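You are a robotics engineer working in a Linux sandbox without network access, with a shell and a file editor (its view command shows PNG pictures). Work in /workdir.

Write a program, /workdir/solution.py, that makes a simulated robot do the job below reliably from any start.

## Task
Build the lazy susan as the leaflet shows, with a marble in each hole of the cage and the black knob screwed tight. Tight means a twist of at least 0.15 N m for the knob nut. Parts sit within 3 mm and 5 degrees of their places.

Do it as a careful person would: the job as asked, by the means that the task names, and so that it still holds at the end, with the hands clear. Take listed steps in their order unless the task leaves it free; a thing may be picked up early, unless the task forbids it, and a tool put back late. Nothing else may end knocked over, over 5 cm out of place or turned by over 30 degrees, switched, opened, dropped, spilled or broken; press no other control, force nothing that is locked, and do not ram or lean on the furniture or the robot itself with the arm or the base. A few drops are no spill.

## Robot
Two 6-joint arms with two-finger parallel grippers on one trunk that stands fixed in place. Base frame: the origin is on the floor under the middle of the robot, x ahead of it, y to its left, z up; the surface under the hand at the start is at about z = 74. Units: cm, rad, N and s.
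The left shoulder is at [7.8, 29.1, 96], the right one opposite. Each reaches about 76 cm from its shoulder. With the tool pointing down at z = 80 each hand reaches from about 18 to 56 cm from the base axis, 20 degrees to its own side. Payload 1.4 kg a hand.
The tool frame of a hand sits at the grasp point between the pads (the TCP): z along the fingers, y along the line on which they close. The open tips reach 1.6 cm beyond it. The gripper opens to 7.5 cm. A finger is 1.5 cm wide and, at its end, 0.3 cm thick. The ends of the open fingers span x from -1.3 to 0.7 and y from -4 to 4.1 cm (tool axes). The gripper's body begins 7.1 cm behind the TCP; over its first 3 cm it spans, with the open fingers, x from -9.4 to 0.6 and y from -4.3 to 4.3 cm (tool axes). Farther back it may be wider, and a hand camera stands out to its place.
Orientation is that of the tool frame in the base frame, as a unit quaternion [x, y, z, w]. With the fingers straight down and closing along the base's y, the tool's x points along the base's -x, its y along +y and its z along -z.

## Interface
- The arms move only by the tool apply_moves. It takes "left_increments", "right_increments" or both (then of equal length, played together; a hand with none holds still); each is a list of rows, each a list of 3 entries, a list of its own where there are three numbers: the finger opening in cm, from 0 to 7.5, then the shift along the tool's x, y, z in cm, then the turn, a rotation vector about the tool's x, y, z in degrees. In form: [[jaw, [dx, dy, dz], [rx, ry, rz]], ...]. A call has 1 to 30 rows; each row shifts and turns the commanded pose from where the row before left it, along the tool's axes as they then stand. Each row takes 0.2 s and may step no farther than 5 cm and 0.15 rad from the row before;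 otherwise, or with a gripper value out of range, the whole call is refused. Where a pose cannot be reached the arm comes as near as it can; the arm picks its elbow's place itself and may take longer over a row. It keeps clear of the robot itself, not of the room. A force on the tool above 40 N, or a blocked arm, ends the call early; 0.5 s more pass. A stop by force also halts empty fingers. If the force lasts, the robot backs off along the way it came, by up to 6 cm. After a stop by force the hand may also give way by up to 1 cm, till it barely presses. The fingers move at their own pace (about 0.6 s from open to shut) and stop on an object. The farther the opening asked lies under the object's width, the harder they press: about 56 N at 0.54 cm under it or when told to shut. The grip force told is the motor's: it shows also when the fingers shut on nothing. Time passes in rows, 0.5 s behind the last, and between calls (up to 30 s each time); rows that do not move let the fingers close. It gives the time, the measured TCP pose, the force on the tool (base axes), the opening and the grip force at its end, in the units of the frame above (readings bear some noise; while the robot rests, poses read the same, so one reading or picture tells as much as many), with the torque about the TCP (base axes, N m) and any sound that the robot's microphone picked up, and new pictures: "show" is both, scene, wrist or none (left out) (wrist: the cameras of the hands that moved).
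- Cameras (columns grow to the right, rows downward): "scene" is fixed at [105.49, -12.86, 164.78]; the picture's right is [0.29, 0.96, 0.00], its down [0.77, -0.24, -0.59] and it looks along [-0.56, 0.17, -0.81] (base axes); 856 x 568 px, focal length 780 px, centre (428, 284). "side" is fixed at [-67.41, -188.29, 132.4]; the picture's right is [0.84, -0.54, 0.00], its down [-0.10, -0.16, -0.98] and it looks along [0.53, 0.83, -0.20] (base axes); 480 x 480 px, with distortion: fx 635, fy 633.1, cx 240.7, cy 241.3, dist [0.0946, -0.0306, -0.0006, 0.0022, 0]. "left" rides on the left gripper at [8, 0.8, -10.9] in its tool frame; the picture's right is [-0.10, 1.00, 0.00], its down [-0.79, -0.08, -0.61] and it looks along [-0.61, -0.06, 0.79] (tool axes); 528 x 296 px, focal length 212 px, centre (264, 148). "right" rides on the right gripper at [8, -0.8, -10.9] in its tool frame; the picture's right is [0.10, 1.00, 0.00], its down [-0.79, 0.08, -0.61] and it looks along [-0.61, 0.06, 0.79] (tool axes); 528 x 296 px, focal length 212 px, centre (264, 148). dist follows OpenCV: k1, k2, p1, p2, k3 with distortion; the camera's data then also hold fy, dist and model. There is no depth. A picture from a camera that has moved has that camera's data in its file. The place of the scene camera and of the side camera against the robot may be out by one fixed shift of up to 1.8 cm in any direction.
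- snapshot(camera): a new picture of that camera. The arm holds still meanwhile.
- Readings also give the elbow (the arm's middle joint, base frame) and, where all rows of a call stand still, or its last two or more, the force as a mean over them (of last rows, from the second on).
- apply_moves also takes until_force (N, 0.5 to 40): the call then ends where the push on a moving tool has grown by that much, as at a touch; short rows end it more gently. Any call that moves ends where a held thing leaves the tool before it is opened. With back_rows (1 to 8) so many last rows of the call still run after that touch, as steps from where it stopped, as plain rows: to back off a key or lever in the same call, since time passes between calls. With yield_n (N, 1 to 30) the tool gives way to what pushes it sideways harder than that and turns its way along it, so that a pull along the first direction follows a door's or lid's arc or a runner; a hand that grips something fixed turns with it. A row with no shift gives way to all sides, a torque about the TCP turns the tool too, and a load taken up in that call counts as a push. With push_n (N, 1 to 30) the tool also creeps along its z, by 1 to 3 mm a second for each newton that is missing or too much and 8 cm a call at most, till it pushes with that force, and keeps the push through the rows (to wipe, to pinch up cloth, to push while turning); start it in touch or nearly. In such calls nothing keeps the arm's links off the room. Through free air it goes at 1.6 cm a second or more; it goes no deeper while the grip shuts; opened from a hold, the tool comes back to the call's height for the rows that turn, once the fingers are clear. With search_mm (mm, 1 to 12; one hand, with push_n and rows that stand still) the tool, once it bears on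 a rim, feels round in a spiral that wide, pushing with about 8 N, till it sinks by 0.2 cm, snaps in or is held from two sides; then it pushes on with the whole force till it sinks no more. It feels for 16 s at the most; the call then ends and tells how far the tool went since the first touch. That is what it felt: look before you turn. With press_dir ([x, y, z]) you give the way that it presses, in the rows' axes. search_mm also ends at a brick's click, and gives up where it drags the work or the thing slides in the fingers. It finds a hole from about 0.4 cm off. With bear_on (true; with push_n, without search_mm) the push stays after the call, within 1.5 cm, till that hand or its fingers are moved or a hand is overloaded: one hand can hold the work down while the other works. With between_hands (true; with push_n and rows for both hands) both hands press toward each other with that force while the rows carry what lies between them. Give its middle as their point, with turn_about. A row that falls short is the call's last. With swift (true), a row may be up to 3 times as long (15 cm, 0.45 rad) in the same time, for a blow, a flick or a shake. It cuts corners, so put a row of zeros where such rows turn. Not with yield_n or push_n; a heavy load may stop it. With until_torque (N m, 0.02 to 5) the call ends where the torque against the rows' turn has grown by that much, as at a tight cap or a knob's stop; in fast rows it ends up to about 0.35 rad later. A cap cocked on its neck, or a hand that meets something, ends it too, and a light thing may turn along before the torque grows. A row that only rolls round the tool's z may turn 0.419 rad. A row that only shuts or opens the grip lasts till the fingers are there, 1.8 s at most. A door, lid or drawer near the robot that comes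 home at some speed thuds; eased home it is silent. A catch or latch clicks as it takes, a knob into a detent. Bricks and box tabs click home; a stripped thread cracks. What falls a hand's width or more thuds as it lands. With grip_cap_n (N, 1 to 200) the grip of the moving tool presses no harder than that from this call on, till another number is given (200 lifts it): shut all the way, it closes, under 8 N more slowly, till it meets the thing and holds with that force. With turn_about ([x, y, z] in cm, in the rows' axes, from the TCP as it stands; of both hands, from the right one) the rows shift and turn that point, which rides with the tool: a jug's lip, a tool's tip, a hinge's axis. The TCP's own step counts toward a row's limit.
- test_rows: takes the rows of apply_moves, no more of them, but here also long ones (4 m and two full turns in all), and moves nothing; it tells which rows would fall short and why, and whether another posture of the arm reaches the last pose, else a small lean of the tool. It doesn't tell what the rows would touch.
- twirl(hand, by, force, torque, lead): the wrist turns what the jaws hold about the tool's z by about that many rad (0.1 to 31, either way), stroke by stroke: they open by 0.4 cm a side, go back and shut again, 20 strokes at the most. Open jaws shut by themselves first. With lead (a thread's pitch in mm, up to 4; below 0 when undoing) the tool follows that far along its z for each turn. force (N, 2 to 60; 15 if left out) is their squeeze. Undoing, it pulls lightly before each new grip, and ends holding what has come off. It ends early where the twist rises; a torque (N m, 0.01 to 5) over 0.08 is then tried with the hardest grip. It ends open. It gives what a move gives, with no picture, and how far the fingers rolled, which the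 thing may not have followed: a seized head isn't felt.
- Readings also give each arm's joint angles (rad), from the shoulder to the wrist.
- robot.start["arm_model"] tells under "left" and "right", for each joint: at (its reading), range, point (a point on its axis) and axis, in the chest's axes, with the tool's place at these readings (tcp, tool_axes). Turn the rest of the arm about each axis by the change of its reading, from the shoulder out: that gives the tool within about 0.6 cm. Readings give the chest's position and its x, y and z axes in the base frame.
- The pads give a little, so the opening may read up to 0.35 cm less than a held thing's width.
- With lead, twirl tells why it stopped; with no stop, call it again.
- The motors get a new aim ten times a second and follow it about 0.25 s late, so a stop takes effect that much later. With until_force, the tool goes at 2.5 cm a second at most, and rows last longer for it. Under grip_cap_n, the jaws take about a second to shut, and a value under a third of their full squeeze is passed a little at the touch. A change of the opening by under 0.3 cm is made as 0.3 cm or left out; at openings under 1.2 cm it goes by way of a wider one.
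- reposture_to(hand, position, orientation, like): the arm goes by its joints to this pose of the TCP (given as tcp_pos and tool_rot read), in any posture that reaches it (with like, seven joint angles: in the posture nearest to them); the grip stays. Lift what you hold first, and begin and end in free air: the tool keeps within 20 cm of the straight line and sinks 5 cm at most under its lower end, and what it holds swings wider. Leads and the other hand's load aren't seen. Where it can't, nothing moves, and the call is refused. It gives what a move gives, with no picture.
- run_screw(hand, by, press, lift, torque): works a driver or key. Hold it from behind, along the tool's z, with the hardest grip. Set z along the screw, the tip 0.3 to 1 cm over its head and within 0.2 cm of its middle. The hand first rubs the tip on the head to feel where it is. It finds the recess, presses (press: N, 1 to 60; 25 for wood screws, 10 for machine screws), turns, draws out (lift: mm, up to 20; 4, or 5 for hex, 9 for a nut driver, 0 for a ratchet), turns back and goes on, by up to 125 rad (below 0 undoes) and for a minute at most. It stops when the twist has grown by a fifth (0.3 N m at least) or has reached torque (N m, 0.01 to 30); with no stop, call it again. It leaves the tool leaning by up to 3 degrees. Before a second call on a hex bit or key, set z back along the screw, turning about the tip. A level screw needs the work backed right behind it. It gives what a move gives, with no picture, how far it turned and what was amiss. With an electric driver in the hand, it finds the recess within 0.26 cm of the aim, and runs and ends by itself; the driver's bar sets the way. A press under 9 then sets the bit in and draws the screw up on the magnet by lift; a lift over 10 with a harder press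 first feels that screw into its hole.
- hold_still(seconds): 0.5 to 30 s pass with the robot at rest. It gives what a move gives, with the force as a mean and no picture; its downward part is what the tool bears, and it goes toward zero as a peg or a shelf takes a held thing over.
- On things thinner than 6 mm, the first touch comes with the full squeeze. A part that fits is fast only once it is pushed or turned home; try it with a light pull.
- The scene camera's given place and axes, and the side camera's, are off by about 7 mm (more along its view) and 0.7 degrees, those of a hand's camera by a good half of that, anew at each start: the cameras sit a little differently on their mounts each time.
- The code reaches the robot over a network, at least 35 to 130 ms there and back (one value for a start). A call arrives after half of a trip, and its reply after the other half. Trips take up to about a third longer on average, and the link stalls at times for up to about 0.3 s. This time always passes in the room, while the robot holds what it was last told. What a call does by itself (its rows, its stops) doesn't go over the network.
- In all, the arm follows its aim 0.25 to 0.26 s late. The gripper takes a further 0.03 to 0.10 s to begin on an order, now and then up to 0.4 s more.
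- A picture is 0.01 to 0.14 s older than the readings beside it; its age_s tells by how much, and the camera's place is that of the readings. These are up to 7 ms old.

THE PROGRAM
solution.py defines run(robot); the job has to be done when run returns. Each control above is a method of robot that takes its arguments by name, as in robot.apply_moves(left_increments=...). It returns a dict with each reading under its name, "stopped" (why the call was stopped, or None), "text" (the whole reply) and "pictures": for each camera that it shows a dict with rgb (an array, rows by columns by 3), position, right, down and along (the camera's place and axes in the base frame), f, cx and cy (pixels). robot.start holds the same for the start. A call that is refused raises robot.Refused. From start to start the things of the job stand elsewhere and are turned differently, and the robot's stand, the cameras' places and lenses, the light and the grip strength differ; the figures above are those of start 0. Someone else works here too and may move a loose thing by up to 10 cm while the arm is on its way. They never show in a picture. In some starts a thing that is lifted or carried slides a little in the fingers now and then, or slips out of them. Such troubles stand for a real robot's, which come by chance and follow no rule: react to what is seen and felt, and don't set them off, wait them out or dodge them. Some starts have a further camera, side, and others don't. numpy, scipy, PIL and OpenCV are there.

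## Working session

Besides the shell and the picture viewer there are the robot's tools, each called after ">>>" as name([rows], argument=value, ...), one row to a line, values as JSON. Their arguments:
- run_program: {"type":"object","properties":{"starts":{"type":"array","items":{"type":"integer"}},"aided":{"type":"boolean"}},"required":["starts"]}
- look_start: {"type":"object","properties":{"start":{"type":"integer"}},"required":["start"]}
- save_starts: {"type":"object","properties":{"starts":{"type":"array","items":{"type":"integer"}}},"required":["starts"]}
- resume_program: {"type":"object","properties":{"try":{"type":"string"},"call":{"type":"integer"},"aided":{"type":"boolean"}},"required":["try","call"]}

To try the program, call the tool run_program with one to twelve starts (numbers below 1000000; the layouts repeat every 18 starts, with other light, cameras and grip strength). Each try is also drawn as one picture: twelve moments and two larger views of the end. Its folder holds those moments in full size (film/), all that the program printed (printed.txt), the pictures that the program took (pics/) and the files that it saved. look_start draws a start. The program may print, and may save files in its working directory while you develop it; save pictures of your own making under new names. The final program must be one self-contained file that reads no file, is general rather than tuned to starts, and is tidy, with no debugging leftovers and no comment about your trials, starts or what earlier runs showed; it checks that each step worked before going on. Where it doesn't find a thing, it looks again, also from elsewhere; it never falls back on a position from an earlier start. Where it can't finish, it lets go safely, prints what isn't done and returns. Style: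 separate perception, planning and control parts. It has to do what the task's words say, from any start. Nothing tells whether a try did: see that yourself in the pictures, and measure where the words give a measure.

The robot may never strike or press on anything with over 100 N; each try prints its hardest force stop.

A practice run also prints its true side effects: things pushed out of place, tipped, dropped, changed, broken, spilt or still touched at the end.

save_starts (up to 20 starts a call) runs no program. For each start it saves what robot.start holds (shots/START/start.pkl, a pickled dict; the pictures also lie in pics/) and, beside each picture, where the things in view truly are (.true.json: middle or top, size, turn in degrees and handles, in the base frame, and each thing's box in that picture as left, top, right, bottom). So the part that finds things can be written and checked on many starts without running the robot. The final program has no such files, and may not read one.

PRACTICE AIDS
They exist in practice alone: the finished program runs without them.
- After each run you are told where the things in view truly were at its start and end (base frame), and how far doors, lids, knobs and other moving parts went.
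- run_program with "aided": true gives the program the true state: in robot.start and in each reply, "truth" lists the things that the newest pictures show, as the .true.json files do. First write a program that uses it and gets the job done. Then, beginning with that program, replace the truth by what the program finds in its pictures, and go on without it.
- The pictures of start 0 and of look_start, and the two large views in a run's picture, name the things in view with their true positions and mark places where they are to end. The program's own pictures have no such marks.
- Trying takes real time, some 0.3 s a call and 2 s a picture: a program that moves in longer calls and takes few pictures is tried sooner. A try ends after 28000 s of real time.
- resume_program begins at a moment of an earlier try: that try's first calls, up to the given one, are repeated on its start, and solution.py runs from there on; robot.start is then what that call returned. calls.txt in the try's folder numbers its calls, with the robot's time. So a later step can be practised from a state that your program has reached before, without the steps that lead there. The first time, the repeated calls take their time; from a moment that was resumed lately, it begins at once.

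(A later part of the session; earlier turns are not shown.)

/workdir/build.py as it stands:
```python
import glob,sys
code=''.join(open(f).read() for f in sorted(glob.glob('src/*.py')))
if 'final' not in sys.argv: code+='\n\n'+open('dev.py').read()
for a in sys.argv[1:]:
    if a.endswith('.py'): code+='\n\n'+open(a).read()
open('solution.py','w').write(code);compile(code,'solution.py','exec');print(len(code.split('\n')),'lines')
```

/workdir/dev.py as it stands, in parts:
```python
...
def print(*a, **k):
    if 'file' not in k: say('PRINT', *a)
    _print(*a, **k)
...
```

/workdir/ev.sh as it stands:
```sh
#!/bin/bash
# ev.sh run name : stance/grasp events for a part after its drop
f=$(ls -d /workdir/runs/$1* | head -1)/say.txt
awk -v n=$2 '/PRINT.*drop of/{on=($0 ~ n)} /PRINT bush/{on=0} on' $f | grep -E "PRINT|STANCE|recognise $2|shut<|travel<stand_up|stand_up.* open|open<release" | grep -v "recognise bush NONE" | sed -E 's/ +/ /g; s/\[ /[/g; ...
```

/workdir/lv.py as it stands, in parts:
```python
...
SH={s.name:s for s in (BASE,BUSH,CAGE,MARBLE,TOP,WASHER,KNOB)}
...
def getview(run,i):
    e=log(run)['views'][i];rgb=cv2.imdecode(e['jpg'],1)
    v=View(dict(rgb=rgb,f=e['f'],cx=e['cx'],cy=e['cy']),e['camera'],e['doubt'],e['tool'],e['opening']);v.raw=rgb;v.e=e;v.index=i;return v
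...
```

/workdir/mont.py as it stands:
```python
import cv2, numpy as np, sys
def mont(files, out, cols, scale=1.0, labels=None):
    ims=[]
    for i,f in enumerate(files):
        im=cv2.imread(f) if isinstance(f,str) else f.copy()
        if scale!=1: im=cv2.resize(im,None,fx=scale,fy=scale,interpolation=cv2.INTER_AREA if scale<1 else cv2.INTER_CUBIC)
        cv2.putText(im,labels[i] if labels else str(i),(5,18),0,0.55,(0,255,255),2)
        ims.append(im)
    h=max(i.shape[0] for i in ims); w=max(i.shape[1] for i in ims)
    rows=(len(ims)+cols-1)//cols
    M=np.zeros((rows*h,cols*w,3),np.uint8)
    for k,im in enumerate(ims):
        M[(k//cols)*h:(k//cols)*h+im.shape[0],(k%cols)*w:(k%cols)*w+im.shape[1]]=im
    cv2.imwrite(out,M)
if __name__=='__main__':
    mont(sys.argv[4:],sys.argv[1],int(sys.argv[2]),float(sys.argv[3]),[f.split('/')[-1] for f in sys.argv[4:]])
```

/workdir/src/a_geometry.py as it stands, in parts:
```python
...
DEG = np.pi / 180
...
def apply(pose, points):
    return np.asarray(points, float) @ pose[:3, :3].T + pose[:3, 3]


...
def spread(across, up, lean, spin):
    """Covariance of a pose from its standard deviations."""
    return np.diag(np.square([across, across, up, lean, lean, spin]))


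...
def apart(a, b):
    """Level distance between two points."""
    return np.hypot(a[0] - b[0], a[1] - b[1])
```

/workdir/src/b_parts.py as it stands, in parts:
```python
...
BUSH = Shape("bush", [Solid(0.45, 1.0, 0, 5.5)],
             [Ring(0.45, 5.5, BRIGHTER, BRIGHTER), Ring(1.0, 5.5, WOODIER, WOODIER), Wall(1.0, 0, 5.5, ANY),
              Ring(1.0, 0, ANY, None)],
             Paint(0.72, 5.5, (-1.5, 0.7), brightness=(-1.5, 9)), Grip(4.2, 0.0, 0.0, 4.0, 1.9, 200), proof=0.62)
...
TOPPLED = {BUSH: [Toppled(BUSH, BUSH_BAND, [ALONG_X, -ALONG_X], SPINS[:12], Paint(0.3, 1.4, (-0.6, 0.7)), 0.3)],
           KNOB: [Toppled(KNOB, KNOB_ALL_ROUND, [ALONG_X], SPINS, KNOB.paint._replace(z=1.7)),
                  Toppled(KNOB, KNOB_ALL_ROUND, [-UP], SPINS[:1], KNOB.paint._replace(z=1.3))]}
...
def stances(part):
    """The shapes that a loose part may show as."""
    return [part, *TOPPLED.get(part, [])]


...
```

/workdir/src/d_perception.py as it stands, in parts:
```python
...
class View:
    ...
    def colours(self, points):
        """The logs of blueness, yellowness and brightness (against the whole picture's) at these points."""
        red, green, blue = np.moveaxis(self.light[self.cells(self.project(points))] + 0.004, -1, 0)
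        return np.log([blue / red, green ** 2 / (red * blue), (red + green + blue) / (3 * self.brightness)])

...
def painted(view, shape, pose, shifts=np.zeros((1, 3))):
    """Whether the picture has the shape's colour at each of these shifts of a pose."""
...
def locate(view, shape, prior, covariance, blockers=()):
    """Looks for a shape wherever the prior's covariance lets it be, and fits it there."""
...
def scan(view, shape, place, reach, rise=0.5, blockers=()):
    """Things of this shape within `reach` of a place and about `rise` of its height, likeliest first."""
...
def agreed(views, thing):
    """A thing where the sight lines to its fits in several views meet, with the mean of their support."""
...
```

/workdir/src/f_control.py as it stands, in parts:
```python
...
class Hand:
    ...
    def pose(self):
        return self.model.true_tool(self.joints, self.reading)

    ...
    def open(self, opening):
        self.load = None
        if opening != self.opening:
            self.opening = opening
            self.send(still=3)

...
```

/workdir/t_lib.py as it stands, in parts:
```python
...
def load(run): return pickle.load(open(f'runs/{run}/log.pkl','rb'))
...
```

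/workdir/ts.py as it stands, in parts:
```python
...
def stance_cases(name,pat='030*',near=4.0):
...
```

```bash
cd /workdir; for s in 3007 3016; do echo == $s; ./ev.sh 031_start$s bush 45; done
```

```text
== 3007
c132 PRINT provoked drop of bush.
c157 STANCE [54, 55, 56] bush at [34.96 -2.95 76.37] NONE true [40.8, -18.1, 75.0] tilt 90
c159 STANCE [57] bush at [63.53 -34.14 74.82] NONE true [40.8, -18.1, 75.0] tilt 90
c165 STANCE [58, 59, 60] bush at [50.66 -36.04 74.27] NONE true [40.8, -18.1, 75.0] tilt 90
c182 STANCE [65, 66, 67] bush at [51.82 -34.29 74.44] NONE true [40.8, -18.1, 75.0] tilt 90
c188 STANCE [68, 69, 70] bush at [26.23 -7.29 76.02] NONE true [40.8, -18.1, 75.0] tilt 90
c194 STANCE [71, 72, 73] bush at [40.32 -18.73 74.16] NONE true [40.8, -18.1, 75.0] tilt 90
c200 STANCE [74, 75, 76] bush at [32.68 -7.99 76.26] NONE true [40.8, -18.1, 75.0] tilt 90
c206 STANCE [77, 78, 79] bush at [54.33 -40.01 74.23] NONE true [40.8, -18.1, 75.0] tilt 90
c213 STANCE [80, 81, 82] bush at [33.89 3.97 76.1] NONE true [40.8, -18.1, 75.0] tilt 90
c219 STANCE [83, 84, 85] bush at [26.94 2.27 76.13] NONE true [40.8, -18.1, 75.0] tilt 90
c234 STANCE [90, 91, 92] bush at [54.81 -36.86 74.64] NONE true [40.8, -18.1, 75.0] tilt 90
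c241 STANCE [93, 94, 95] bush at [12.59 0.7 74.54] NONE true [40.8, -18.1, 75.0] tilt 90
c248 STANCE [96, 97, 98] bush at [34.37 -1.6 76.11] NONE true [40.8, -18.1, 75.0] tilt 90
c254 STANCE [99, 100, 101] bush at [40.24 -19.23 74.01] NONE true [40.8, -18.1, 75.0] tilt 90
c269 STANCE [106, 107, 108] bush at [38.7 -16.72 76.05] NONE true [40.8, -18.1, 75.0] tilt 90
c275 STANCE [109, 110, 111] bush at [46.91 -35.3 74.44] NONE true [40.8, -18.1, 75.0] tilt 90
c281 STANCE [112, 113, 114] bush at [57.83 -34.55 74.53] NONE true [40.8, -18.1, 75.0] tilt 90
c287 STANCE [115, 116, 117] bush at [39.02 -32.44 74.61] NONE true [40.8, -18.1, 75.0] tilt 90
c293 STANCE [118, 119, 120] bush at [33.78 -7.04 75.61] NONE true [40.8, -18.1, 75.0] tilt 90
c306 STANCE [123, 124, 125] bush at [28.72 -9.17 76.22] NONE true [40.8, -18.1, 75.0] tilt 90
c318 STANCE [128, 129, 130] bush at [28.55 0.74 76.01] NONE true [40.8, -18.1, 75.0] tilt 90
== 3016
c130 PRINT provoked drop of bush.
c153 STANCE [53, 54, 55] bush at [51.89 -45.97 74.88] NONE true [70.1, 12.6, 75.0] tilt 90
c159 STANCE [56, 57, 58] bush at [44.16 -25.87 74.28] NONE true [70.1, 12.6, 75.0] tilt 90
c165 STANCE [59, 60, 61] bush at [51.15 -32.76 74.47] NONE true [70.1, 12.6, 75.0] tilt 90
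c167 STANCE [62] bush at [65.18 -44.55 74.48] NONE true [70.1, 12.6, 75.0] tilt 90
c184 STANCE [67, 68, 69] bush at [50.02 -31.24 74.85] NONE true [70.1, 12.6, 75.0] tilt 90
c190 STANCE [70, 71, 72] bush at [44.41 -24.82 74.45] NONE true [70.1, 12.6, 75.0] tilt 90
c196 STANCE [73, 74, 75] bush at [26.55 -3.5 76.25] NONE true [70.1, 12.6, 75.0] tilt 90
c203 STANCE [76, 77, 78] bush at [33.84 5.33 75.9] NONE true [70.1, 12.6, 75.0] tilt 90
c210 STANCE [79, 80, 81] bush at [45.77 -38.62 74.51] NONE true [70.1, 12.6, 75.0] tilt 90
c216 STANCE [82, 83, 84] bush at [51.44 -26.37 74.44] NONE true [70.1, 12.6, 75.0] tilt 90
c230 STANCE [89, 90, 91] bush at [37.16 -40.5 74.26] NONE true [70.1, 12.6, 75.0] tilt 90
c236 STANCE [92, 93, 94] bush at [51.01 -26.78 74.53] NONE true [70.1, 12.6, 75.0] tilt 90
c242 STANCE [95, 96, 97] bush at [55.7 -33.22 74.46] NONE true [70.1, 12.6, 75.0] tilt 90
c248 STANCE [98, 99, 100] bush at [43.75 -25.58 74.63] NONE true [70.1, 12.6, 75.0] tilt 90
c254 STANCE [101, 102, 103] bush at [55.72 -26.04 74.6] NONE true [70.1, 12.6, 75.0] tilt 90
c261 STANCE [104, 105, 106] bush at [43.02 13.35 76.16] NONE true [70.1, 12.6, 75.0] tilt 90
c275 STANCE [111, 112, 113] bush at [52.24 -36.11 74.53] NONE true [70.1, 12.6, 75.0] tilt 90
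c281 STANCE [114, 115, 116] bush at [49.97 -31.79 74.74] NONE true [70.1, 12.6, 75.0] tilt 90
c287 STANCE [117, 118, 119] bush at [43.87 -24.83 74.73] 1 [44.2 -25.32 74.01] hd 90 lean 2 sup 0.69 true [70.1, 12.6, 75.0] tilt 90
c289 . r travel<stand_up n 10 p [44.12 -30.67 81.35] yt 91 40 w 5.51 
c301 . r shut<grasp<pick_up n 3 p [43.66 -26.37 76.99] yt 92 40 w 0.53 
c301 PRINT the fingers didn't close on the bush.
c319 STANCE [123, 124, 125] bush at [45.74 -39.57 74.37] NONE true [70.1, 12.6, 75.0] tilt 90
c325 STANCE [126, 127, 128] bush at [33.83 -1.96 76.12] NONE true [70.1, 12.6, 75.0] tilt 90
c331 STANCE [129, 130, 131] bush at [39.69 -28.11 74.48] NONE true [70.1, 12.6, 75.0] tilt 90
c333 STANCE [132] bush at [64.71 -22.28 74.53] NONE true [70.1, 12.6, 75.0] tilt 90
c339 STANCE [133, 134, 135] bush at [27.81 -4. 76.13] NONE true [70.1, 12.6, 75.0] tilt 90
c347 STANCE [136, 137, 138] bush at [14.82 12.7 76.26] NONE true [70.1, 12.6, 75.0] tilt 90
c353 STANCE [139, 140, 141] bush at [14.85 7.71 76.07] NONE true [70.1, 12.6, 75.0] tilt 90
c368 STANCE [146, 147, 148] bush at [53.44 -45.97 74.5] NONE true [70.1, 12.6, 75.0] tilt 90
c374 STANCE [149, 150, 151] bush at [45.4 -25.58 74.47] NONE true [70.1, 12.6, 75.0] tilt 90
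c380 STANCE [152, 153, 154] bush at [51.85 -29.15 74.47] NONE true [70.1, 12.6, 75.0] tilt 90
c387 STANCE [155, 156, 157] bush at [26.04 3.19 76.39] NONE true [70.1, 12.6, 75.0] tilt 90
c390 STANCE [158] bush at [66.51 -44.95 74.19] NONE true [70.1, 12.6, 75.0] tilt 90
c396 STANCE [159, 160, 161] bush at [53.95 -24.91 74.63] NONE true [70.1, 12.6, 75.0] tilt 90
c412 STANCE [166, 167, 168] bush at [58.88 -34.19 74.49] NONE true [70.1, 12.6, 75.0] tilt 90
c418 STANCE [169, 170, 171] bush at [52.56 -25.97 74.55] NONE true [70.1, 12.6, 75.0] tilt 90
c424 STANCE [172, 173, 174] bush at [30.38 -4.46 76.2] NONE true [70.1, 12.6, 75.0] tilt 90
c430 STANCE [175, 176, 177] bush at [45.63 -24.2 74.56] 1 [45.62 -24.92 74.09] hd 88 lean 1 sup 0.68 true [70.1, 12.6, 75.0] tilt 90
c432 . r travel<stand_up n 10 p [45.06 -30.17 81.4] yt 85 40 w 5.51 
c443 . r shut<grasp<pick_up n 3 p [44.76 -25.88 76.92] yt 86 40 w 0.53 
c443 PRINT the fingers didn't close on the bush.
c461 STANCE [181, 182, 183] bush at [51.19 -31.69 74.47] NONE true [70.1, 12.6, 75.0] tilt 90
c475 STANCE [188, 189, 190] bush at [53.7 -45.42 74.68] NONE true [70.1, 12.6, 75.0] tilt 90
```

```bash
cd /workdir; cat ts.py | head -30; grep -h STANCE runs/031_*/say.txt | grep -v NONE | sed -E 's/ +/ /g; s/\[ /[/g; s/ \]/]/g' | cut -d' ' -f3- | sed -E 's/STANCE //; s/ [0-9.]+s$//; s/at \[[^]]*\] //' | cut -c1-140
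```

```text
from lv import *
import os
def stance_cases(name,pat='030*',near=4.0):
    out=[]
    for d in sorted(glob.glob('runs/'+pat)):
        run=os.path.basename(d);L=log(run)
        for j,n,idx,k,r in L['fits']:
            if n=='stance' and k['part']==name and idx:
                ts=[t for i in idx for t in L['views'][i]['truth'] or [] if NAMES.get(t['name']) is SH[name]]
                t=ts[0] if ts else None
                out.append((run,idx,k['place'],t,bool(t and apart(np.array(t['centre']),k['place'])<near),unplain(r)))
    return out
if __name__=='__main__':
    name=sys.argv[1];seen={};ims=[];labs=[]
    for run,idx,place,t,hit,r in stance_cases(name):
        if hit and len(idx)==3 and seen.setdefault(run,0)<1:
            seen[run]+=1
            for i in idx:
                v=getview(run,i);c=np.array(t['centre']);ims.append(overlay(v,[r] if r else [],v.project(c),5.5/v.pixel_size(c),260,200));labs.append('%s:%d'%(run[-2:],i))
    mont(ims,'v/lv.png',6,1,labs)
c155 [52] bush 0 [63.73 -37.44 74.05] hd -1 lean 1 sup 0.98 true [65.5, -37.1, 77.3] tilt 0
c242 [67, 68, 69] knob 1 [20.15 -14.99 74.16] hd 1 lean 3 sup 0.90 true [21.5, -15.4, 75.7] tilt 90
c277 [71, 72, 73] knob 0 [33.72 -4.48 74.89] hd 1 lean 0 sup 0.77 true [35.0, -4.6, 77.7] tilt 90
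c294 [78, 79, 80] knob 1 [33.47 -4.74 76.11] hd -38 lean 5 sup 0.83 true [35.0, -4.6, 77.7] tilt 90
c332 [82, 83, 84] knob 0 [33.62 -4.43 74.83] hd 1 lean 0 sup 0.76 true [34.9, -4.5, 77.7] tilt 90
c354 [92, 93, 94] knob 2 [33.28 -4.2 76.24] hd -2 lean 12 sup 0.83 true [34.9, -4.5, 77.7] tilt 90
c381 [99, 100, 101] knob 0 [33.54 -4.45 74.86] hd -0 lean 0 sup 0.76 true [34.9, -4.5, 77.7] tilt 90
c403 [109, 110, 111] knob 2 [33.11 -3.94 75.26] hd -3 lean 12 sup 0.77 true [34.9, -4.5, 77.7] tilt 90
c425 [119, 120, 121] knob 0 [33.51 -4.47 74.77] hd -0 lean 0 sup 0.74 true [34.9, -4.5, 77.7] tilt 90
c439 [126, 127, 128] knob 0 [33.58 -4.54 74.97] hd 0 lean 0 sup 0.78 true [34.9, -4.5, 77.7] tilt 90
c473 [142, 143, 144] knob 0 [33.55 -4.48 74.81] hd 1 lean 0 sup 0.73 true [34.9, -4.5, 77.7] tilt 90
[150, 151, 152] knob 1 [29.91 -1.69 75.71] hd -99 lean 4 sup 0.70 true [34.9, -4.5, 77.7] tilt 90
c355 [138, 139, 140] knob 1 [38.77 -28.15 74.25] hd 39 lean 10 sup 0.94 true [39.1, -27.8, 75.7] tilt 90
c389 [142, 143, 144] knob 1 [36.07 -6.35 76.28] hd -48 lean 7 sup 0.90 true [36.0, -5.2, 77.7] tilt 90
c424 [146, 147, 148] knob 1 [35.56 -5.97 76.24] hd -43 lean 7 sup 0.89 true [35.8, -5.0, 77.7] tilt 90
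c456 [150, 151, 152] knob 1 [35.46 -5.72 76.25] hd -58 lean 4 sup 0.88 true [35.6, -4.5, 77.7] tilt 90
c488 [154, 155, 156] knob 0 [29.83 -10.82 76.14] hd 0 lean 0 sup 1.00 true [30.4, -10.3, 78.0] tilt 0
c205 [75, 76, 77] bush 1 [42.94 -18.21 74.71] hd 114 lean 3 sup 0.86 true [42.9, -18.9, 75.8] tilt 72
c277 [103, 104, 105] bush 1 [49.9 -10.88 74.41] hd 140 lean 1 sup 0.95 true [49.8, -11.3, 75.0] tilt 90
c316 [110, 111, 112] bush 1 [35.42 -2.91 76.3] hd 129 lean 2 sup 0.69 true [35.3, -3.5, 77.0] tilt 90
c425 [149, 150, 151] bush 1 [52.23 -25.49 73.93] hd 90 lean 3 sup 0.70 true [35.5, -3.7, 77.0] tilt 90
[233, 234, 235] bush 1 [35.56 -3.26 76.26] hd 127 lean 2 sup 0.76 true [35.5, -3.7, 77.0] tilt 90
[237, 238, 239] bush 1 [35.52 -3.22 76.55] hd 140 lean 5 sup 0.84 true [35.6, -3.6, 77.0] tilt 90
[241, 242, 243] bush 1 [35.5 -3.06 76.4] hd 129 lean 5 sup 0.74 true [35.4, -3.5, 77.0] tilt 90
[254, 255, 256] knob 1 [33.19 -41.67 74.26] hd 143 lean 6 sup 0.94 true [33.4, -42.6, 75.7] tilt 90
[258, 259, 260] knob 1 [35.66 -3.21 76.31] hd -54 lean 4 sup 0.90 true [35.1, -2.9, 77.7] tilt 90
[262, 263, 264] knob 1 [35.4 -3.02 76.22] hd -41 lean 9 sup 0.91 true [35.0, -3.1, 77.7] tilt 90
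[266, 267, 268] knob 1 [35.55 -2.92 76.25] hd -65 lean 4 sup 0.96 true [35.2, -2.6, 77.7] tilt 90
[295, 296, 297] knob 1 [22.61 23.32 74.07] hd -60 lean 9 sup 0.92 true [22.3, 23.2, 75.7] tilt 90
[299, 300, 301] knob 1 [35.7 0.2 76.4] hd 29 lean 10 sup 0.95 true [35.5, -0.4, 77.7] tilt 90
[303, 304, 305] knob 1 [35.88 0.35 76.26] hd 29 lean 8 sup 0.94 true [35.6, -0.2, 77.7] tilt 90
[307, 308, 309] knob 1 [35.97 -3.34 75.99] hd 31 lean 7 sup 0.96 true [35.5, -4.0, 77.7] tilt 90
[311, 312, 313] knob 1 [29.57 4.93 76.01] hd 140 lean 4 sup 0.98 true [30.1, 4.0, 77.7] tilt 90
[315, 316, 317] knob 1 [35.66 0.3 76.26] hd 68 lean 2 sup 0.95 true [35.5, -0.8, 77.7] tilt 90
[319, 320, 321] knob 0 [29.73 4.48 76.07] hd 0 lean 0 sup 0.98 true [29.7, 4.1, 78.0] tilt 0
c162 [56, 57, 58] bush 1 [39.58 -14.87 75.01] hd 12 lean 4 sup 0.88 true [40.5, -14.6, 75.9] tilt 111
c198 [65, 66, 67] bush 1 [43.26 -16.02 74.39] hd 91 lean 3 sup 0.71 true [28.2, -5.7, 77.0] tilt 90
c239 [76, 77, 78] bush 1 [53.8 -25.46 73.94] hd 87 lean 0 sup 0.73 true [28.2, -5.7, 77.0] tilt 90
c281 [88, 89, 90] bush 1 [54.2 -22.18 73.69] hd 86 lean 1 sup 0.69 true [28.2, -5.7, 77.0] tilt 90
c304 [94, 95, 96] bush 1 [46.66 -15.91 73.57] hd 87 lean 1 sup 0.76 true [28.2, -5.7, 77.0] tilt 90
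c354 [108, 109, 110] knob 1 [40.75 -21.05 73.65] hd -2 lean 6 sup 0.84 true [41.0, -20.6, 75.7] tilt 90
c391 [112, 113, 114] knob 1 [30.06 4.96 76.04] hd 143 lean 5 sup 0.98 true [31.8, 4.6, 77.7] tilt 90
c430 [116, 117, 118] knob 1 [36.06 0.75 76.46] hd 48 lean 8 sup 0.97 true [36.6, 0.2, 77.7] tilt 90
c463 [120, 121, 122] knob 1 [36.17 0.84 76.4] hd 39 lean 7 sup 0.97 true [36.7, 0.3, 77.7] tilt 90
c500 [124, 125, 126] knob 1 [35.77 0.52 76.38] hd 38 lean 2 sup 0.92 true [36.4, 0.3, 77.7] tilt 90
[128, 129, 130] knob 0 [30.07 4.63 76.14] hd -0 lean 0 sup 0.95 true [31.2, 4.8, 78.0] tilt 0
c155 [55, 56, 57] bush 0 [37.5 -8.87 74.03] hd -1 lean 1 sup 0.94 true [35.9, -9.1, 76.7] tilt 0
c236 [68, 69, 70] knob 1 [49.19 -40.97 74.85] hd -22 lean 8 sup 0.93 true [47.0, -40.8, 76.3] tilt 90
c290 [81, 82, 83] knob 1 [30.63 6.81 75.95] hd 138 lean 6 sup 0.95 true [29.7, 5.9, 77.7] tilt 90
c323 [85, 86, 87] knob 1 [36.94 2.38 76.35] hd 58 lean 7 sup 0.93 true [35.0, 1.3, 77.7] tilt 90
c357 [89, 90, 91] knob 0 [35.12 5.61 76.1] hd 0 lean 0 sup 0.93 true [33.6, 5.2, 78.0] tilt 0
c158 [56, 57, 58] bush 1 [44.01 -12.26 74.] hd 75 lean 6 sup 0.72 true [43.8, -12.0, 75.0] tilt 90
c200 [60, 61, 62] bush 0 [29.88 -5.94 76.11] hd 0 lean 1 sup 0.94 []
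c295 [82, 83, 84] knob 0 [24.55 -21.66 74.27] hd -1 lean 0 sup 1.00 true [24.8, -21.4, 76.0] tilt 0
c166 [58, 59, 60] bush 1 [44.48 -19.67 74.98] hd 88 lean 4 sup 0.81 true [45.0, -19.6, 76.1] tilt 90
c206 [62, 63, 64] bush 0 [24.89 -3.99 76.02] hd 0 lean 0 sup 0.92 true [25.2, -3.9, 78.7] tilt 0
c295 [75, 76, 77] knob 1 [32.5 -18.75 74.21] hd 24 lean 9 sup 0.94 true [32.6, -18.7, 75.7] tilt 90
c330 [79, 80, 81] knob 1 [35.4 -1.37 76.14] hd -38 lean 1 sup 0.91 true [35.2, -0.8, 77.7] tilt 90
c364 [83, 84, 85] knob 1 [33.18 -4.53 76.21] hd -84 lean 4 sup 0.92 true [33.5, -3.5, 77.7] tilt 90
c401 [87, 88, 89] knob 0 [34.16 -5.5 76.08] hd 0 lean 0 sup 1.00 true [34.5, -5.3, 78.0] tilt 0
c165 [57, 58, 59] bush 1 [54.75 -39.94 74.32] hd 119 lean 1 sup 0.83 true [54.4, -39.7, 75.0] tilt 90
c198 [61, 62, 63] bush 0 [27.41 -4.79 76.05] hd -0 lean 0 sup 0.90 true [27.4, -4.5, 78.7] tilt 180
c287 [75, 76, 77] knob 1 [42.99 -34.58 75.65] hd -164 lean 30 sup 0.98 true [44.0, -34.0, 76.6] tilt 62
c330 [85, 86, 87] knob 1 [37.27 -2.13 76.3] hd -56 lean 5 sup 0.87 true [36.8, -1.3, 77.7] tilt 90
c362 [89, 90, 91] knob 0 [31.62 -6.43 76.06] hd 0 lean 0 sup 0.99 true [31.6, -6.1, 78.0] tilt 0
c152 [54, 55] bush 1 [60.49 -38.04 75.33] hd 27 lean 7 sup 0.88 true [61.4, -38.0, 75.6] tilt 90
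c192 [57, 58, 59] bush 0 [29.92 -5.15 76.14] hd 1 lean 0 sup 0.94 true [30.5, -5.3, 78.7] tilt 0
c269 [70, 71, 72] knob 2 [28.35 -23.87 74.34] hd 0 lean 2 sup 0.99 true [29.0, -23.9, 76.0] tilt 180
c308 [74, 75, 76] knob 1 [33.35 5.51 75.98] hd 143 lean 5 sup 0.91 true [34.7, 4.6, 77.7] tilt 90
c342 [78, 79, 80] knob 1 [35.89 2.73 76.19] hd 56 lean 7 sup 0.93 true [36.2, 1.5, 77.7] tilt 90
c374 [82, 83, 84] knob 0 [30.04 7.09 76.] hd -0 lean 0 sup 0.94 true [30.8, 6.8, 78.0] tilt 0
c155 [52, 53, 54] bush 1 [47.65 -58.14 74.9] hd 20 lean 1 sup 0.71 true [61.8, -39.4, 75.6] tilt 90
c289 [108] bush 1 [62.99 -38.02 73.99] hd 166 lean 8 sup 0.73 true [61.8, -39.4, 75.6] tilt 90
c334 [110, 111, 112] bush 0 [27.35 -5.06 76.08] hd -0 lean 0 sup 0.86 true [27.8, -6.0, 78.7] tilt 0
c421 [124, 125, 126] knob 2 [35.6 -49.84 74.29] hd 0 lean 2 sup 1.00 []
c468 [131, 132, 133] knob 1 [34.29 5.01 76.] hd 141 lean 5 sup 0.98 true [35.4, 3.4, 77.7] tilt 90
c502 [135, 136, 137] knob 0 [31.45 5.97 75.95] hd -0 lean 0 sup 0.99 true [32.0, 5.0, 78.0] tilt 0
c287 [117, 118, 119] bush 1 [44.2 -25.32 74.01] hd 90 lean 2 sup 0.69 true [70.1, 12.6, 75.0] tilt 90
c430 [175, 176, 177] bush 1 [45.62 -24.92 74.09] hd 88 lean 1 sup 0.68 true [70.1, 12.6, 75.0] tilt 90
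[191] bush 1 [67.19 -44.87 74.22] hd 177 lean 2 sup 0.69 true [70.1, 12.6, 75.0] tilt 90
[198, 199, 200] bush 1 [45.3 -27.35 74.02] hd 96 lean 0 sup 0.69 true [70.1, 12.6, 75.0] tilt 90
[219, 220, 221] bush 1 [46.52 -27.43 73.75] hd 95 lean 1 sup 0.69 true [70.1, 12.6, 75.0] tilt 90
[226, 227, 228] knob 0 [56.31 -45.57 74.65] hd -0 lean 0 sup 0.99 true [56.3, -45.6, 76.6] tilt 0
c151 [52, 53, 54] bush 1 [36.98 -14.93 74.31] hd -178 lean 1 sup 0.91 true [38.1, -14.6, 75.0] tilt 90
c185 [56, 57, 58] bush 0 [29.75 -6.24 76.12] hd 4 lean 1 sup 0.94 true [30.9, -6.0, 78.7] tilt 0
c278 [70, 71, 72] knob 1 [34.83 -46.25 74.26] hd -166 lean 8 sup 0.97 true [36.9, -45.8, 75.7] tilt 90
c315 [74, 75, 76] knob 0 [37.08 -3.21 76.09] hd 0 lean 0 sup 0.98 true [38.2, -3.0, 78.0] tilt 0
```

```bash
cd /workdir; python lv.py 031_start3007 z400 4 71 72 73 99 100 101 106 107
```

```text
(no output)
```

View /workdir/v/lv.png

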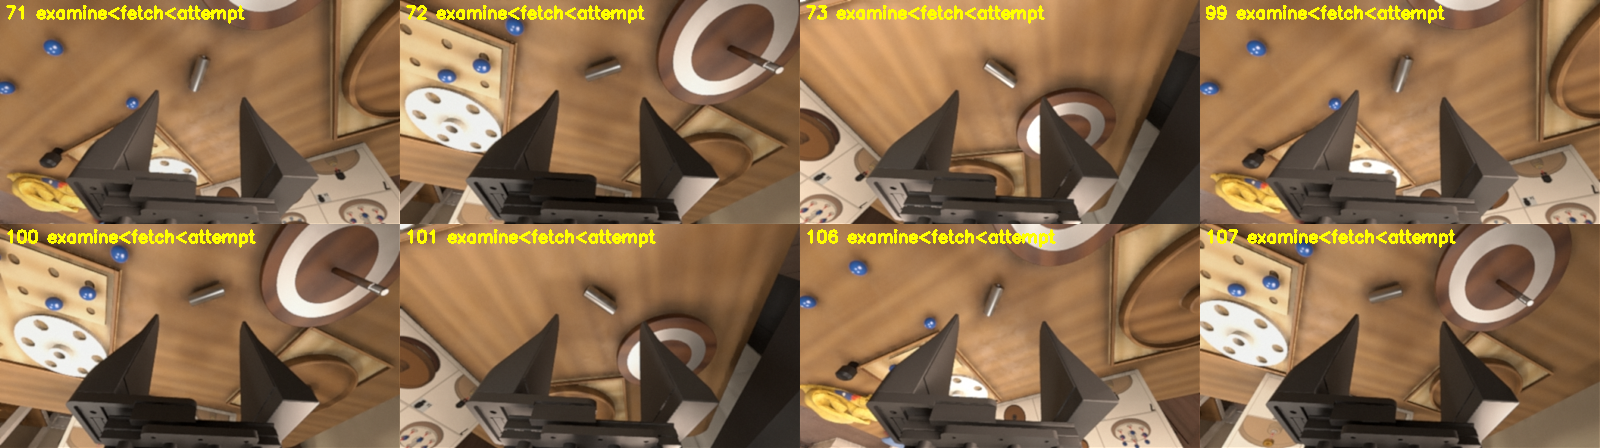

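```bash
cd /workdir; cat ts2.py; cat > ts4.py <<'EOF'
from ts import *
from multiprocessing import Pool
cases=[c for p in ('030*','031*') for c in stance_cases('bush',p)]
S=TOPPLED[BUSH][0]
def feats(views,th):
    out=[]
    for v in views:
        f=locate(v,S,th.pose,spread(.4,.5,S.wobble,8*DEG))
        xs=np.linspace(-2.2,2.2,12)
        band=apply(f.pose,[[x,y,1.35] for x in xs for y in (-.3,0,.3)])
        side=[apply(f.pose,[[x,s*y,.6] for x in xs for y in (1.7,2.0)]) for s in (-1,1)]
        ends=[apply(f.pose,[[s*x,y,.8] for x in (3.5,3.8,4.1) for y in (-.3,0,.3)]) for s in (-1,1)]
        b=np.median(v.colours(band)[0]);out.append([f.support,b,*sorted(b-np.median(v.colours(p)[0]) for p in side),*sorted(b-np.median(v.colours(p)[0]) for p in ends)])
    return np.array(out)
def go(c):
    run,idx,place,t,hit,r=c
    if not hit and r is None and (idx[0]%3): return
    views=[getview(run,i) for i in idx]
    old=S.paint;S.paint=old._replace(blueness=(-0.9,.7))
    sight=[th for v in views for th in scan(v,S,place,3,.8)[:4]];S.paint=old
    if not sight: return run,idx,hit and t['tilt'],None
    best=max((agreed(views,s) for s in sight),key=lambda th:th.support)
    true=bool(t and apart(np.array(t['centre']),best.pose[:3,3])<2.8)
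    return run,idx,true and t['tilt'],best.support,feats(views,best),best.pose[:3,3]
R=[r for r in Pool(2).map(go,cases) if r];pickle.dump(R,open('/tmp/ts4.pkl','wb'))
EOF
time OMP_NUM_THREADS=1 timeout 560 python ts4.py
```

```text
from ts import *
name=sys.argv[1];part=SH[name]
if len(sys.argv)>2: exec(sys.argv[2])
src=open('src/d_perception.py').read();exec(src[src.index('def find_stance'):src.index('def on_table')].replace('best.support > 0.7','best.support > 0.3'))
fp=[];ims=[];labs=[];seen={}
for run,idx,place,t,hit,r in stance_cases(name):
    if hit and seen.get(run,0)>=3: continue
    V=[getview(run,i) for i in idx];f=find_stance(V,part,place)
    if hit:
        seen[run]=seen.get(run,0)+1;c=np.array(t['centre'])
        print(run[-2:],idx,'tilt',t['tilt'],'NONE' if not f else '%d sup %.2f err %s hd %.0f lean %.0f'%(stances(part).index(f.shape),f.support,apply(f.pose,(f.shape.grip.height if f.shape is not part else part.height/2)*UP)-c,(heading(f.pose[:3,0])/DEG-t['yaw'])%180-90,lean_of(f.pose)/DEG))
        if seen[run]==1 and len(V)==3:
            for v in V: ims.append(overlay(v,[f] if f else [],v.project(c),5.5/v.pixel_size(c),260,200));labs.append('%s:%d'%(run[-2:],v.index))
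    elif f: fp.append((float(round(f.support,2)),len(V),run[-2:],idx[0],stances(part).index(f.shape)))
print('false',sorted(fp)[::-1][:12],len(fp))
mont(ims,'v/lv.png',6,1,labs)
real	0m27.698s
user	0m47.850s
sys	0m2.222s
```

```bash
cd /workdir; python - <<'EOF'
import pickle,numpy as np
np.set_printoptions(precision=2,suppress=True,linewidth=200)
R=pickle.load(open('/tmp/ts4.pkl','rb'))
T=[r for r in R if r[3] and r[2] and 60<r[2]<130];F=[r for r in R if r[3] and r[2] is False]
print(len(R),len(T),len(F),[r[:3] for r in R if r[3] is None and r[2]])
seen={}
for r in T:
    k=(r[0],tuple(r[5][:2].round(-1)))
    if seen.get(k,0)<2: print('T',r[0][1:3],r[0][-2:],r[1][0],len(r[1]),r[4].mean(0),r[4][:,0])
    seen[k]=seen.get(k,0)+1
for r in sorted(F,key=lambda r:-r[3])[:22]: print('F',r[0][1:3],r[0][-2:],r[1][0],len(r[1]),r[4].mean(0),r[5].round())
EOF
```

```text
166 69 41 [('031_start3013', [61, 62, 63], 180)]
T 30 06 55 3 [ 0.92 -0.14  1.01  1.08  0.79  1.13] [0.98 1.   0.78]
T 30 06 71 3 [ 0.95 -0.14  1.04  1.1   0.82  1.17] [1.   1.   0.85]
T 30 08 55 2 [0.79 0.   0.04 0.7  0.4  0.98] [0.63 0.95]
T 30 08 60 2 [0.75 0.02 0.09 0.72 0.59 0.99] [0.73 0.77]
T 30 08 83 3 [ 0.74 -0.    0.08  0.19  0.6   1.07] [0.65 0.73 0.83]
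T 30 08 105 3 [0.7  0.   0.08 0.17 0.61 1.08] [0.66 0.65 0.78]
T 30 09 56 3 [ 0.89 -0.13  1.12  1.23  0.85  1.19] [0.9  0.83 0.93]
T 30 09 65 3 [ 0.81 -0.11  1.06  1.22  0.75  1.25] [0.93 0.66 0.85]
T 30 10 55 3 [ 0.81 -0.18  1.18  1.28  0.8   1.19] [0.91 0.6  0.93]
T 30 10 72 3 [ 0.96 -0.21  1.14  1.3   0.73  1.1 ] [0.88 1.   1.  ]
T 30 10 145 3 [ 0.83 -0.19  0.23  0.75  1.08  1.36] [0.67 1.   0.83]
T 30 10 161 3 [ 0.8  -0.2   0.22  0.79  1.22  1.31] [0.51 1.   0.88]
T 30 11 56 3 [ 0.7  -0.24  0.69  0.78  0.59  0.82] [0.59 0.75 0.76]
T 30 12 52 3 [ 0.79 -0.37  0.33  0.63  0.45  0.56] [0.76 0.79 0.81]
T 30 12 64 3 [ 0.82 -0.34  0.4   0.68  0.47  0.6 ] [0.88 0.87 0.71]
T 30 14 52 3 [ 0.67 -0.09  1.11  1.13  0.98  1.1 ] [0.78 0.64 0.59]
T 30 14 83 3 [ 0.68 -0.11  1.12  1.23  0.91  1.14] [0.78 0.61 0.65]
T 30 16 53 3 [ 0.7  -0.1   0.88  0.96  0.62  1.03] [0.59 0.73 0.79]
T 30 16 78 3 [ 0.67 -0.11  0.87  0.95  0.74  1.02] [0.6  0.77 0.64]
T 30 17 58 1 [1.   0.12 0.86 0.89 0.23 1.02] [1.]
T 30 17 75 1 [1.   0.12 0.87 0.89 0.37 1.05] [1.]
T 31 07 71 3 [ 0.64 -0.47  0.94  1.03  0.93  1.07] [0.63 0.64 0.66]
T 31 07 99 3 [ 0.63 -0.37  1.05  1.13  1.02  1.16] [0.6  0.6  0.68]
T 31 08 75 3 [ 0.79 -0.01  1.12  1.2   0.74  1.09] [0.96 0.89 0.52]
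T 31 08 103 3 [ 0.86 -0.04  1.    1.06  0.77  1.15] [0.89 1.   0.69]
T 31 08 110 3 [ 0.65 -0.07  0.08  0.68  0.63  0.9 ] [0.57 0.6  0.79]
T 31 08 114 3 [ 0.57 -0.05  0.19  0.73  0.46  0.93] [0.58 0.58 0.54]
T 31 09 56 3 [ 0.81 -0.23  0.92  1.03  0.47  1.05] [0.56 0.88 0.98]
T 31 11 56 3 [ 0.68 -0.29  0.98  1.03  0.86  1.02] [0.62 0.77 0.65]
T 31 12 58 3 [ 0.78 -0.08  0.86  0.9   0.98  1.03] [0.68 0.8  0.86]
T 31 13 57 3 [ 0.87 -0.44  0.79  0.9   0.66  0.92] [0.77 0.87 0.97]
T 31 14 54 2 [ 0.89 -0.03  1.    1.05  0.64  1.13] [0.77 1.  ]
T 31 15 108 1 [ 0.7  -0.34  0.06  0.74  0.28  0.9 ] [0.7]
T 31 17 52 3 [ 0.9  -0.04  1.    1.16  0.9   1.07] [0.88 0.86 0.95]
F 30 14 111 3 [ 0.77 -0.85  0.25  0.51  0.03  0.13] [ 44. -20.  74.]
F 31 09 94 3 [ 0.76 -0.58  0.34  0.89  0.33  0.53] [ 47. -16.  74.]
F 31 09 76 3 [ 0.71 -0.4   0.59  0.65  0.01  0.63] [ 54. -25.  74.]
F 31 15 52 3 [ 0.7  -0.46  1.14  2.05  0.95  1.61] [ 48. -58.  75.]
F 30 09 105 3 [ 0.73 -0.59  0.35  0.88  0.37  0.48] [ 43. -16.  75.]
F 31 09 65 3 [ 0.73 -0.56  0.42  0.87  0.37  0.58] [ 43. -16.  74.]
F 31 08 149 3 [ 0.7  -0.51  0.23  0.27 -0.42  0.37] [ 52. -25.  74.]
F 30 10 174 3 [ 0.65 -0.59  1.13  2.02  1.08  1.62] [ 49. -59.  75.]
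F 31 08 117 3 [ 0.69 -0.59  0.23  0.39  0.19  0.48] [ 45. -23.  75.]
F 31 08 165 3 [ 0.68 -0.6   0.24  0.37  0.19  0.48] [ 45. -23.  74.]
F 31 16 198 3 [ 0.69 -0.5   0.31  0.71  0.04  0.44] [ 45. -27.  74.]
F 31 16 219 3 [ 0.68 -0.45  0.36  0.68  0.14  0.42] [ 47. -27.  74.]
F 31 16 191 1 [ 0.68 -0.6   0.21  0.43  0.01  0.05] [ 67. -45.  74.]
F 31 16 117 3 [ 0.68 -0.57  0.23  0.6   0.02  0.37] [ 44. -25.  74.]
F 31 09 88 3 [ 0.68 -0.32  0.49  0.61 -0.15  0.07] [ 54. -22.  74.]
F 31 16 175 3 [ 0.67 -0.55  0.25  0.66  0.04  0.41] [ 46. -25.  74.]
F 31 15 75 3 [ 0.67 -0.8   0.33  0.38 -0.03  0.28] [ 52. -33.  74.]
F 30 09 138 1 [ 0.66 -0.88 -0.04  0.19  0.01  0.16] [ 65. -35.  74.]
F 30 09 147 3 [ 0.67 -0.61  0.05  0.48  0.37  0.65] [ 46. -14.  74.]
F 31 08 120 3 [ 0.64 -0.69  0.25  0.29 -0.81  0.27] [ 53. -33.  73.]
F 31 06 52 1 [ 0.68 -0.81  0.25  0.29  0.02  0.14] [ 63. -40.  75.]
F 31 07 90 3 [ 0.64 -0.08 -0.    1.09  0.19  0.43] [ 58. -35.  74.]
```

```bash
cd /workdir; cat > ts5.py <<'EOF'
from ts import *
from multiprocessing import Pool
name=sys.argv[1];part=SH[name]
cases=[c for p in ('030*','031*') for c in stance_cases(name,p)]
def go(c):
    run,idx,place,t,hit,r=c
    if not hit and r is None and (idx[0]%2): return
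    views=[getview(run,i) for i in idx]
    sight=[th for v in views for sh in stances(part) for th in scan(v,sh,place,3,.8)[:4]];out=[]
    for s in sight:
        a=agreed(views,s);sh=s.shape
        fits=[locate(v,sh,s.pose,spread(.4,.5,sh.wobble,8*DEG)) for v in views]
        out.append((stances(part).index(sh),a.support,[f.support for f in fits],[painted(v,sh,f.pose)[0] for v,f in zip(views,fits)],a.pose[:3,3]))
    return run,idx,t,hit,out
R=[r for r in Pool(2).map(go,cases) if r];pickle.dump(R,open('/tmp/ts5%s.pkl'%name,'wb'))
EOF
time OMP_NUM_THREADS=1 timeout 560 python ts5.py bush;  time OMP_NUM_THREADS=1 timeout 560 python ts5.py knob
cat > ts6.py <<'EOF'
import pickle,numpy as np
from collections import Counter
for name in ('bush','knob'):
  R=pickle.load(open('/tmp/ts5%s.pkl'%name,'rb'))
  for pen in (0,.1,.2,.3,.5):
    for th in (.58,.62,.65,.68):
        C=Counter();runs={}
        for run,idx,t,hit,out in R:
            sc=[(np.mean(np.array(s)-pen*(1-np.array(p))),k,pl) for k,_,s,p,pl in out];sc=[x for x in sc if x[0]>th]
            b=max(sc,key=lambda x:x[0]+.06*(x[1]==0),default=None)
            if b is None: res='miss' if hit else 'tn'
            elif t and np.hypot(*(b[2]-t['centre'])[:2])<3.2:
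                res='ok' if (b[1]==0)==(t['tilt']<30 or name=='bush' and t['tilt']>150) else 'wrong'
            else: res='FP' if t else 'unk'
            C[res]+=1
            if hit: runs.setdefault((run,tuple(np.round(t['centre'][:2],-1))),[]).append(res=='ok')
        print(name,pen,th,sorted(C.items()),'%.2f'%np.mean([np.mean(v) for v in runs.values()]),sum(any(v) for v in runs.values()),len(runs))
EOF
python ts6.py
```

```text
bush 0 0.58 [('FP', 42), ('miss', 1), ('ok', 80), ('tn', 100), ('unk', 1)] 1.00 32 32
bush 0 0.62 [('FP', 31), ('miss', 5), ('ok', 76), ('tn', 111), ('unk', 1)] 0.97 32 32
bush 0 0.65 [('FP', 22), ('miss', 5), ('ok', 76), ('tn', 120), ('unk', 1)] 0.97 32 32
bush 0 0.68 [('FP', 13), ('miss', 7), ('ok', 73), ('tn', 130), ('unk', 1)] 0.94 31 32
bush 0.1 0.58 [('FP', 37), ('miss', 2), ('ok', 79), ('tn', 105), ('unk', 1)] 0.99 32 32
bush 0.1 0.62 [('FP', 27), ('miss', 5), ('ok', 76), ('tn', 115), ('unk', 1)] 0.97 32 32
bush 0.1 0.65 [('FP', 19), ('miss', 5), ('ok', 76), ('tn', 123), ('unk', 1)] 0.97 32 32
bush 0.1 0.68 [('FP', 10), ('miss', 7), ('ok', 73), ('tn', 133), ('unk', 1)] 0.94 31 32
bush 0.2 0.58 [('FP', 34), ('miss', 2), ('ok', 79), ('tn', 108), ('unk', 1)] 0.99 32 32
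bush 0.2 0.62 [('FP', 26), ('miss', 5), ('ok', 76), ('tn', 116), ('unk', 1)] 0.97 32 32
bush 0.2 0.65 [('FP', 17), ('miss', 5), ('ok', 76), ('tn', 125), ('unk', 1)] 0.97 32 32
bush 0.2 0.68 [('FP', 9), ('miss', 8), ('ok', 72), ('tn', 134), ('unk', 1)] 0.91 30 32
bush 0.3 0.58 [('FP', 33), ('miss', 2), ('ok', 79), ('tn', 109), ('unk', 1)] 0.99 32 32
bush 0.3 0.62 [('FP', 24), ('miss', 5), ('ok', 76), ('tn', 118), ('unk', 1)] 0.97 32 32
bush 0.3 0.65 [('FP', 16), ('miss', 5), ('ok', 76), ('tn', 126), ('unk', 1)] 0.97 32 32
bush 0.3 0.68 [('FP', 8), ('miss', 8), ('ok', 72), ('tn', 135), ('unk', 1)] 0.91 30 32
bush 0.5 0.58 [('FP', 30), ('miss', 2), ('ok', 79), ('tn', 112), ('unk', 1)] 0.99 32 32
bush 0.5 0.62 [('FP', 22), ('miss', 5), ('ok', 76), ('tn', 120), ('unk', 1)] 0.97 32 32
bush 0.5 0.65 [('FP', 15), ('miss', 5), ('ok', 76), ('tn', 127), ('unk', 1)] 0.97 32 32
bush 0.5 0.68 [('FP', 8), ('miss', 9), ('ok', 71), ('tn', 135), ('unk', 1)] 0.90 30 32
knob 0 0.58 [('FP', 3), ('ok', 81), ('tn', 49), ('unk', 1), ('wrong', 6)] 0.97 49 50
knob 0 0.62 [('FP', 2), ('ok', 81), ('tn', 50), ('unk', 1), ('wrong', 6)] 0.97 49 50
knob 0 0.65 [('FP', 1), ('ok', 81), ('tn', 51), ('unk', 1), ('wrong', 6)] 0.97 49 50
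knob 0 0.68 [('FP', 1), ('ok', 81), ('tn', 51), ('unk', 1), ('wrong', 6)] 0.97 49 50
knob 0.1 0.58 [('FP', 2), ('ok', 81), ('tn', 50), ('unk', 1), ('wrong', 6)] 0.97 49 50
knob 0.1 0.62 [('FP', 1), ('ok', 81), ('tn', 51), ('unk', 1), ('wrong', 6)] 0.97 49 50
knob 0.1 0.65 [('ok', 81), ('tn', 52), ('unk', 1), ('wrong', 6)] 0.97 49 50
knob 0.1 0.68 [('ok', 81), ('tn', 52), ('unk', 1), ('wrong', 6)] 0.97 49 50
knob 0.2 0.58 [('FP', 1), ('ok', 78), ('tn', 51), ('unk', 1), ('wrong', 9)] 0.96 49 50
knob 0.2 0.62 [('ok', 78), ('tn', 52), ('unk', 1), ('wrong', 9)] 0.96 49 50
knob 0.2 0.65 [('ok', 79), ('tn', 52), ('unk', 1), ('wrong', 8)] 0.96 49 50
knob 0.2 0.68 [('ok', 80), ('tn', 52), ('unk', 1), ('wrong', 7)] 0.96 49 50
knob 0.3 0.58 [('FP', 1), ('ok', 78), ('tn', 51), ('unk', 1), ('wrong', 9)] 0.96 49 50
knob 0.3 0.62 [('ok', 78), ('tn', 52), ('unk', 1), ('wrong', 9)] 0.96 49 50
knob 0.3 0.65 [('ok', 79), ('tn', 52), ('unk', 1), ('wrong', 8)] 0.96 49 50
knob 0.3 0.68 [('miss', 2), ('ok', 78), ('tn', 52), ('unk', 1), ('wrong', 7)] 0.96 49 50
knob 0.5 0.58 [('FP', 1), ('ok', 78), ('tn', 51), ('unk', 1), ('wrong', 9)] 0.96 49 50
knob 0.5 0.62 [('ok', 78), ('tn', 52), ('unk', 1), ('wrong', 9)] 0.96 49 50
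knob 0.5 0.65 [('miss', 1), ('ok', 78), ('tn', 52), ('unk', 1), ('wrong', 8)] 0.96 49 50
knob 0.5 0.68 [('miss', 2), ('ok', 78), ('tn', 52), ('unk', 1), ('wrong', 7)] 0.96 49 50
real	0m44.121s
user	1m21.257s
sys	0m2.638s

real	1m55.715s
user	3m27.134s
sys	0m1.738s
```

```bash
cd /workdir; sed -i "s/for name in ('bush','knob'):/for name in ('bush',):/; s/for pen in (0,.1,.2,.3,.5):/for pen in (0,):/; s/for th in (.58,.62,.65,.68):/for th in (.5,.54,.58,.62,.65,.68):/" ts6.py; cp src/b_parts.py /tmp/b0.py
for v in "0.4, -0.02, -0.48" "0.25, -0.01, -0.3"; do sed "s/^LESS_GREY = .*/LESS_GREY = ($v)/" /tmp/b0.py > src/b_parts.py; python build.py >/dev/null; echo $v; OMP_NUM_THREADS=1 python ts5.py bush; python ts6.py; done; cp /tmp/b0.py src/b_parts.py; python build.py
```

```text
0.4, -0.02, -0.48
bush 0 0.5 [('FP', 33), ('miss', 3), ('ok', 76), ('tn', 111), ('unk', 1)] 0.97 32 32
bush 0 0.54 [('FP', 31), ('miss', 3), ('ok', 76), ('tn', 113), ('unk', 1)] 0.97 32 32
bush 0 0.58 [('FP', 26), ('miss', 8), ('ok', 71), ('tn', 118), ('unk', 1)] 0.94 32 32
bush 0 0.62 [('FP', 11), ('miss', 13), ('ok', 66), ('tn', 133), ('unk', 1)] 0.88 30 32
bush 0 0.65 [('FP', 3), ('miss', 16), ('ok', 63), ('tn', 141), ('unk', 1)] 0.83 28 32
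bush 0 0.68 [('FP', 1), ('miss', 19), ('ok', 60), ('tn', 143), ('unk', 1)] 0.81 28 32
0.25, -0.01, -0.3
bush 0 0.5 [('FP', 4), ('miss', 22), ('ok', 56), ('tn', 140), ('unk', 1), ('wrong', 1)] 0.82 28 32
bush 0 0.54 [('FP', 4), ('miss', 22), ('ok', 56), ('tn', 140), ('unk', 1), ('wrong', 1)] 0.82 28 32
bush 0 0.58 [('FP', 2), ('miss', 25), ('ok', 54), ('tn', 142), ('unk', 1)] 0.78 26 32
bush 0 0.62 [('FP', 2), ('miss', 28), ('ok', 51), ('tn', 142), ('unk', 1)] 0.73 24 32
bush 0 0.65 [('FP', 1), ('miss', 32), ('ok', 47), ('tn', 143), ('unk', 1)] 0.68 22 32
bush 0 0.68 [('miss', 38), ('ok', 41), ('tn', 144), ('unk', 1)] 0.60 20 32
1980 lines
```

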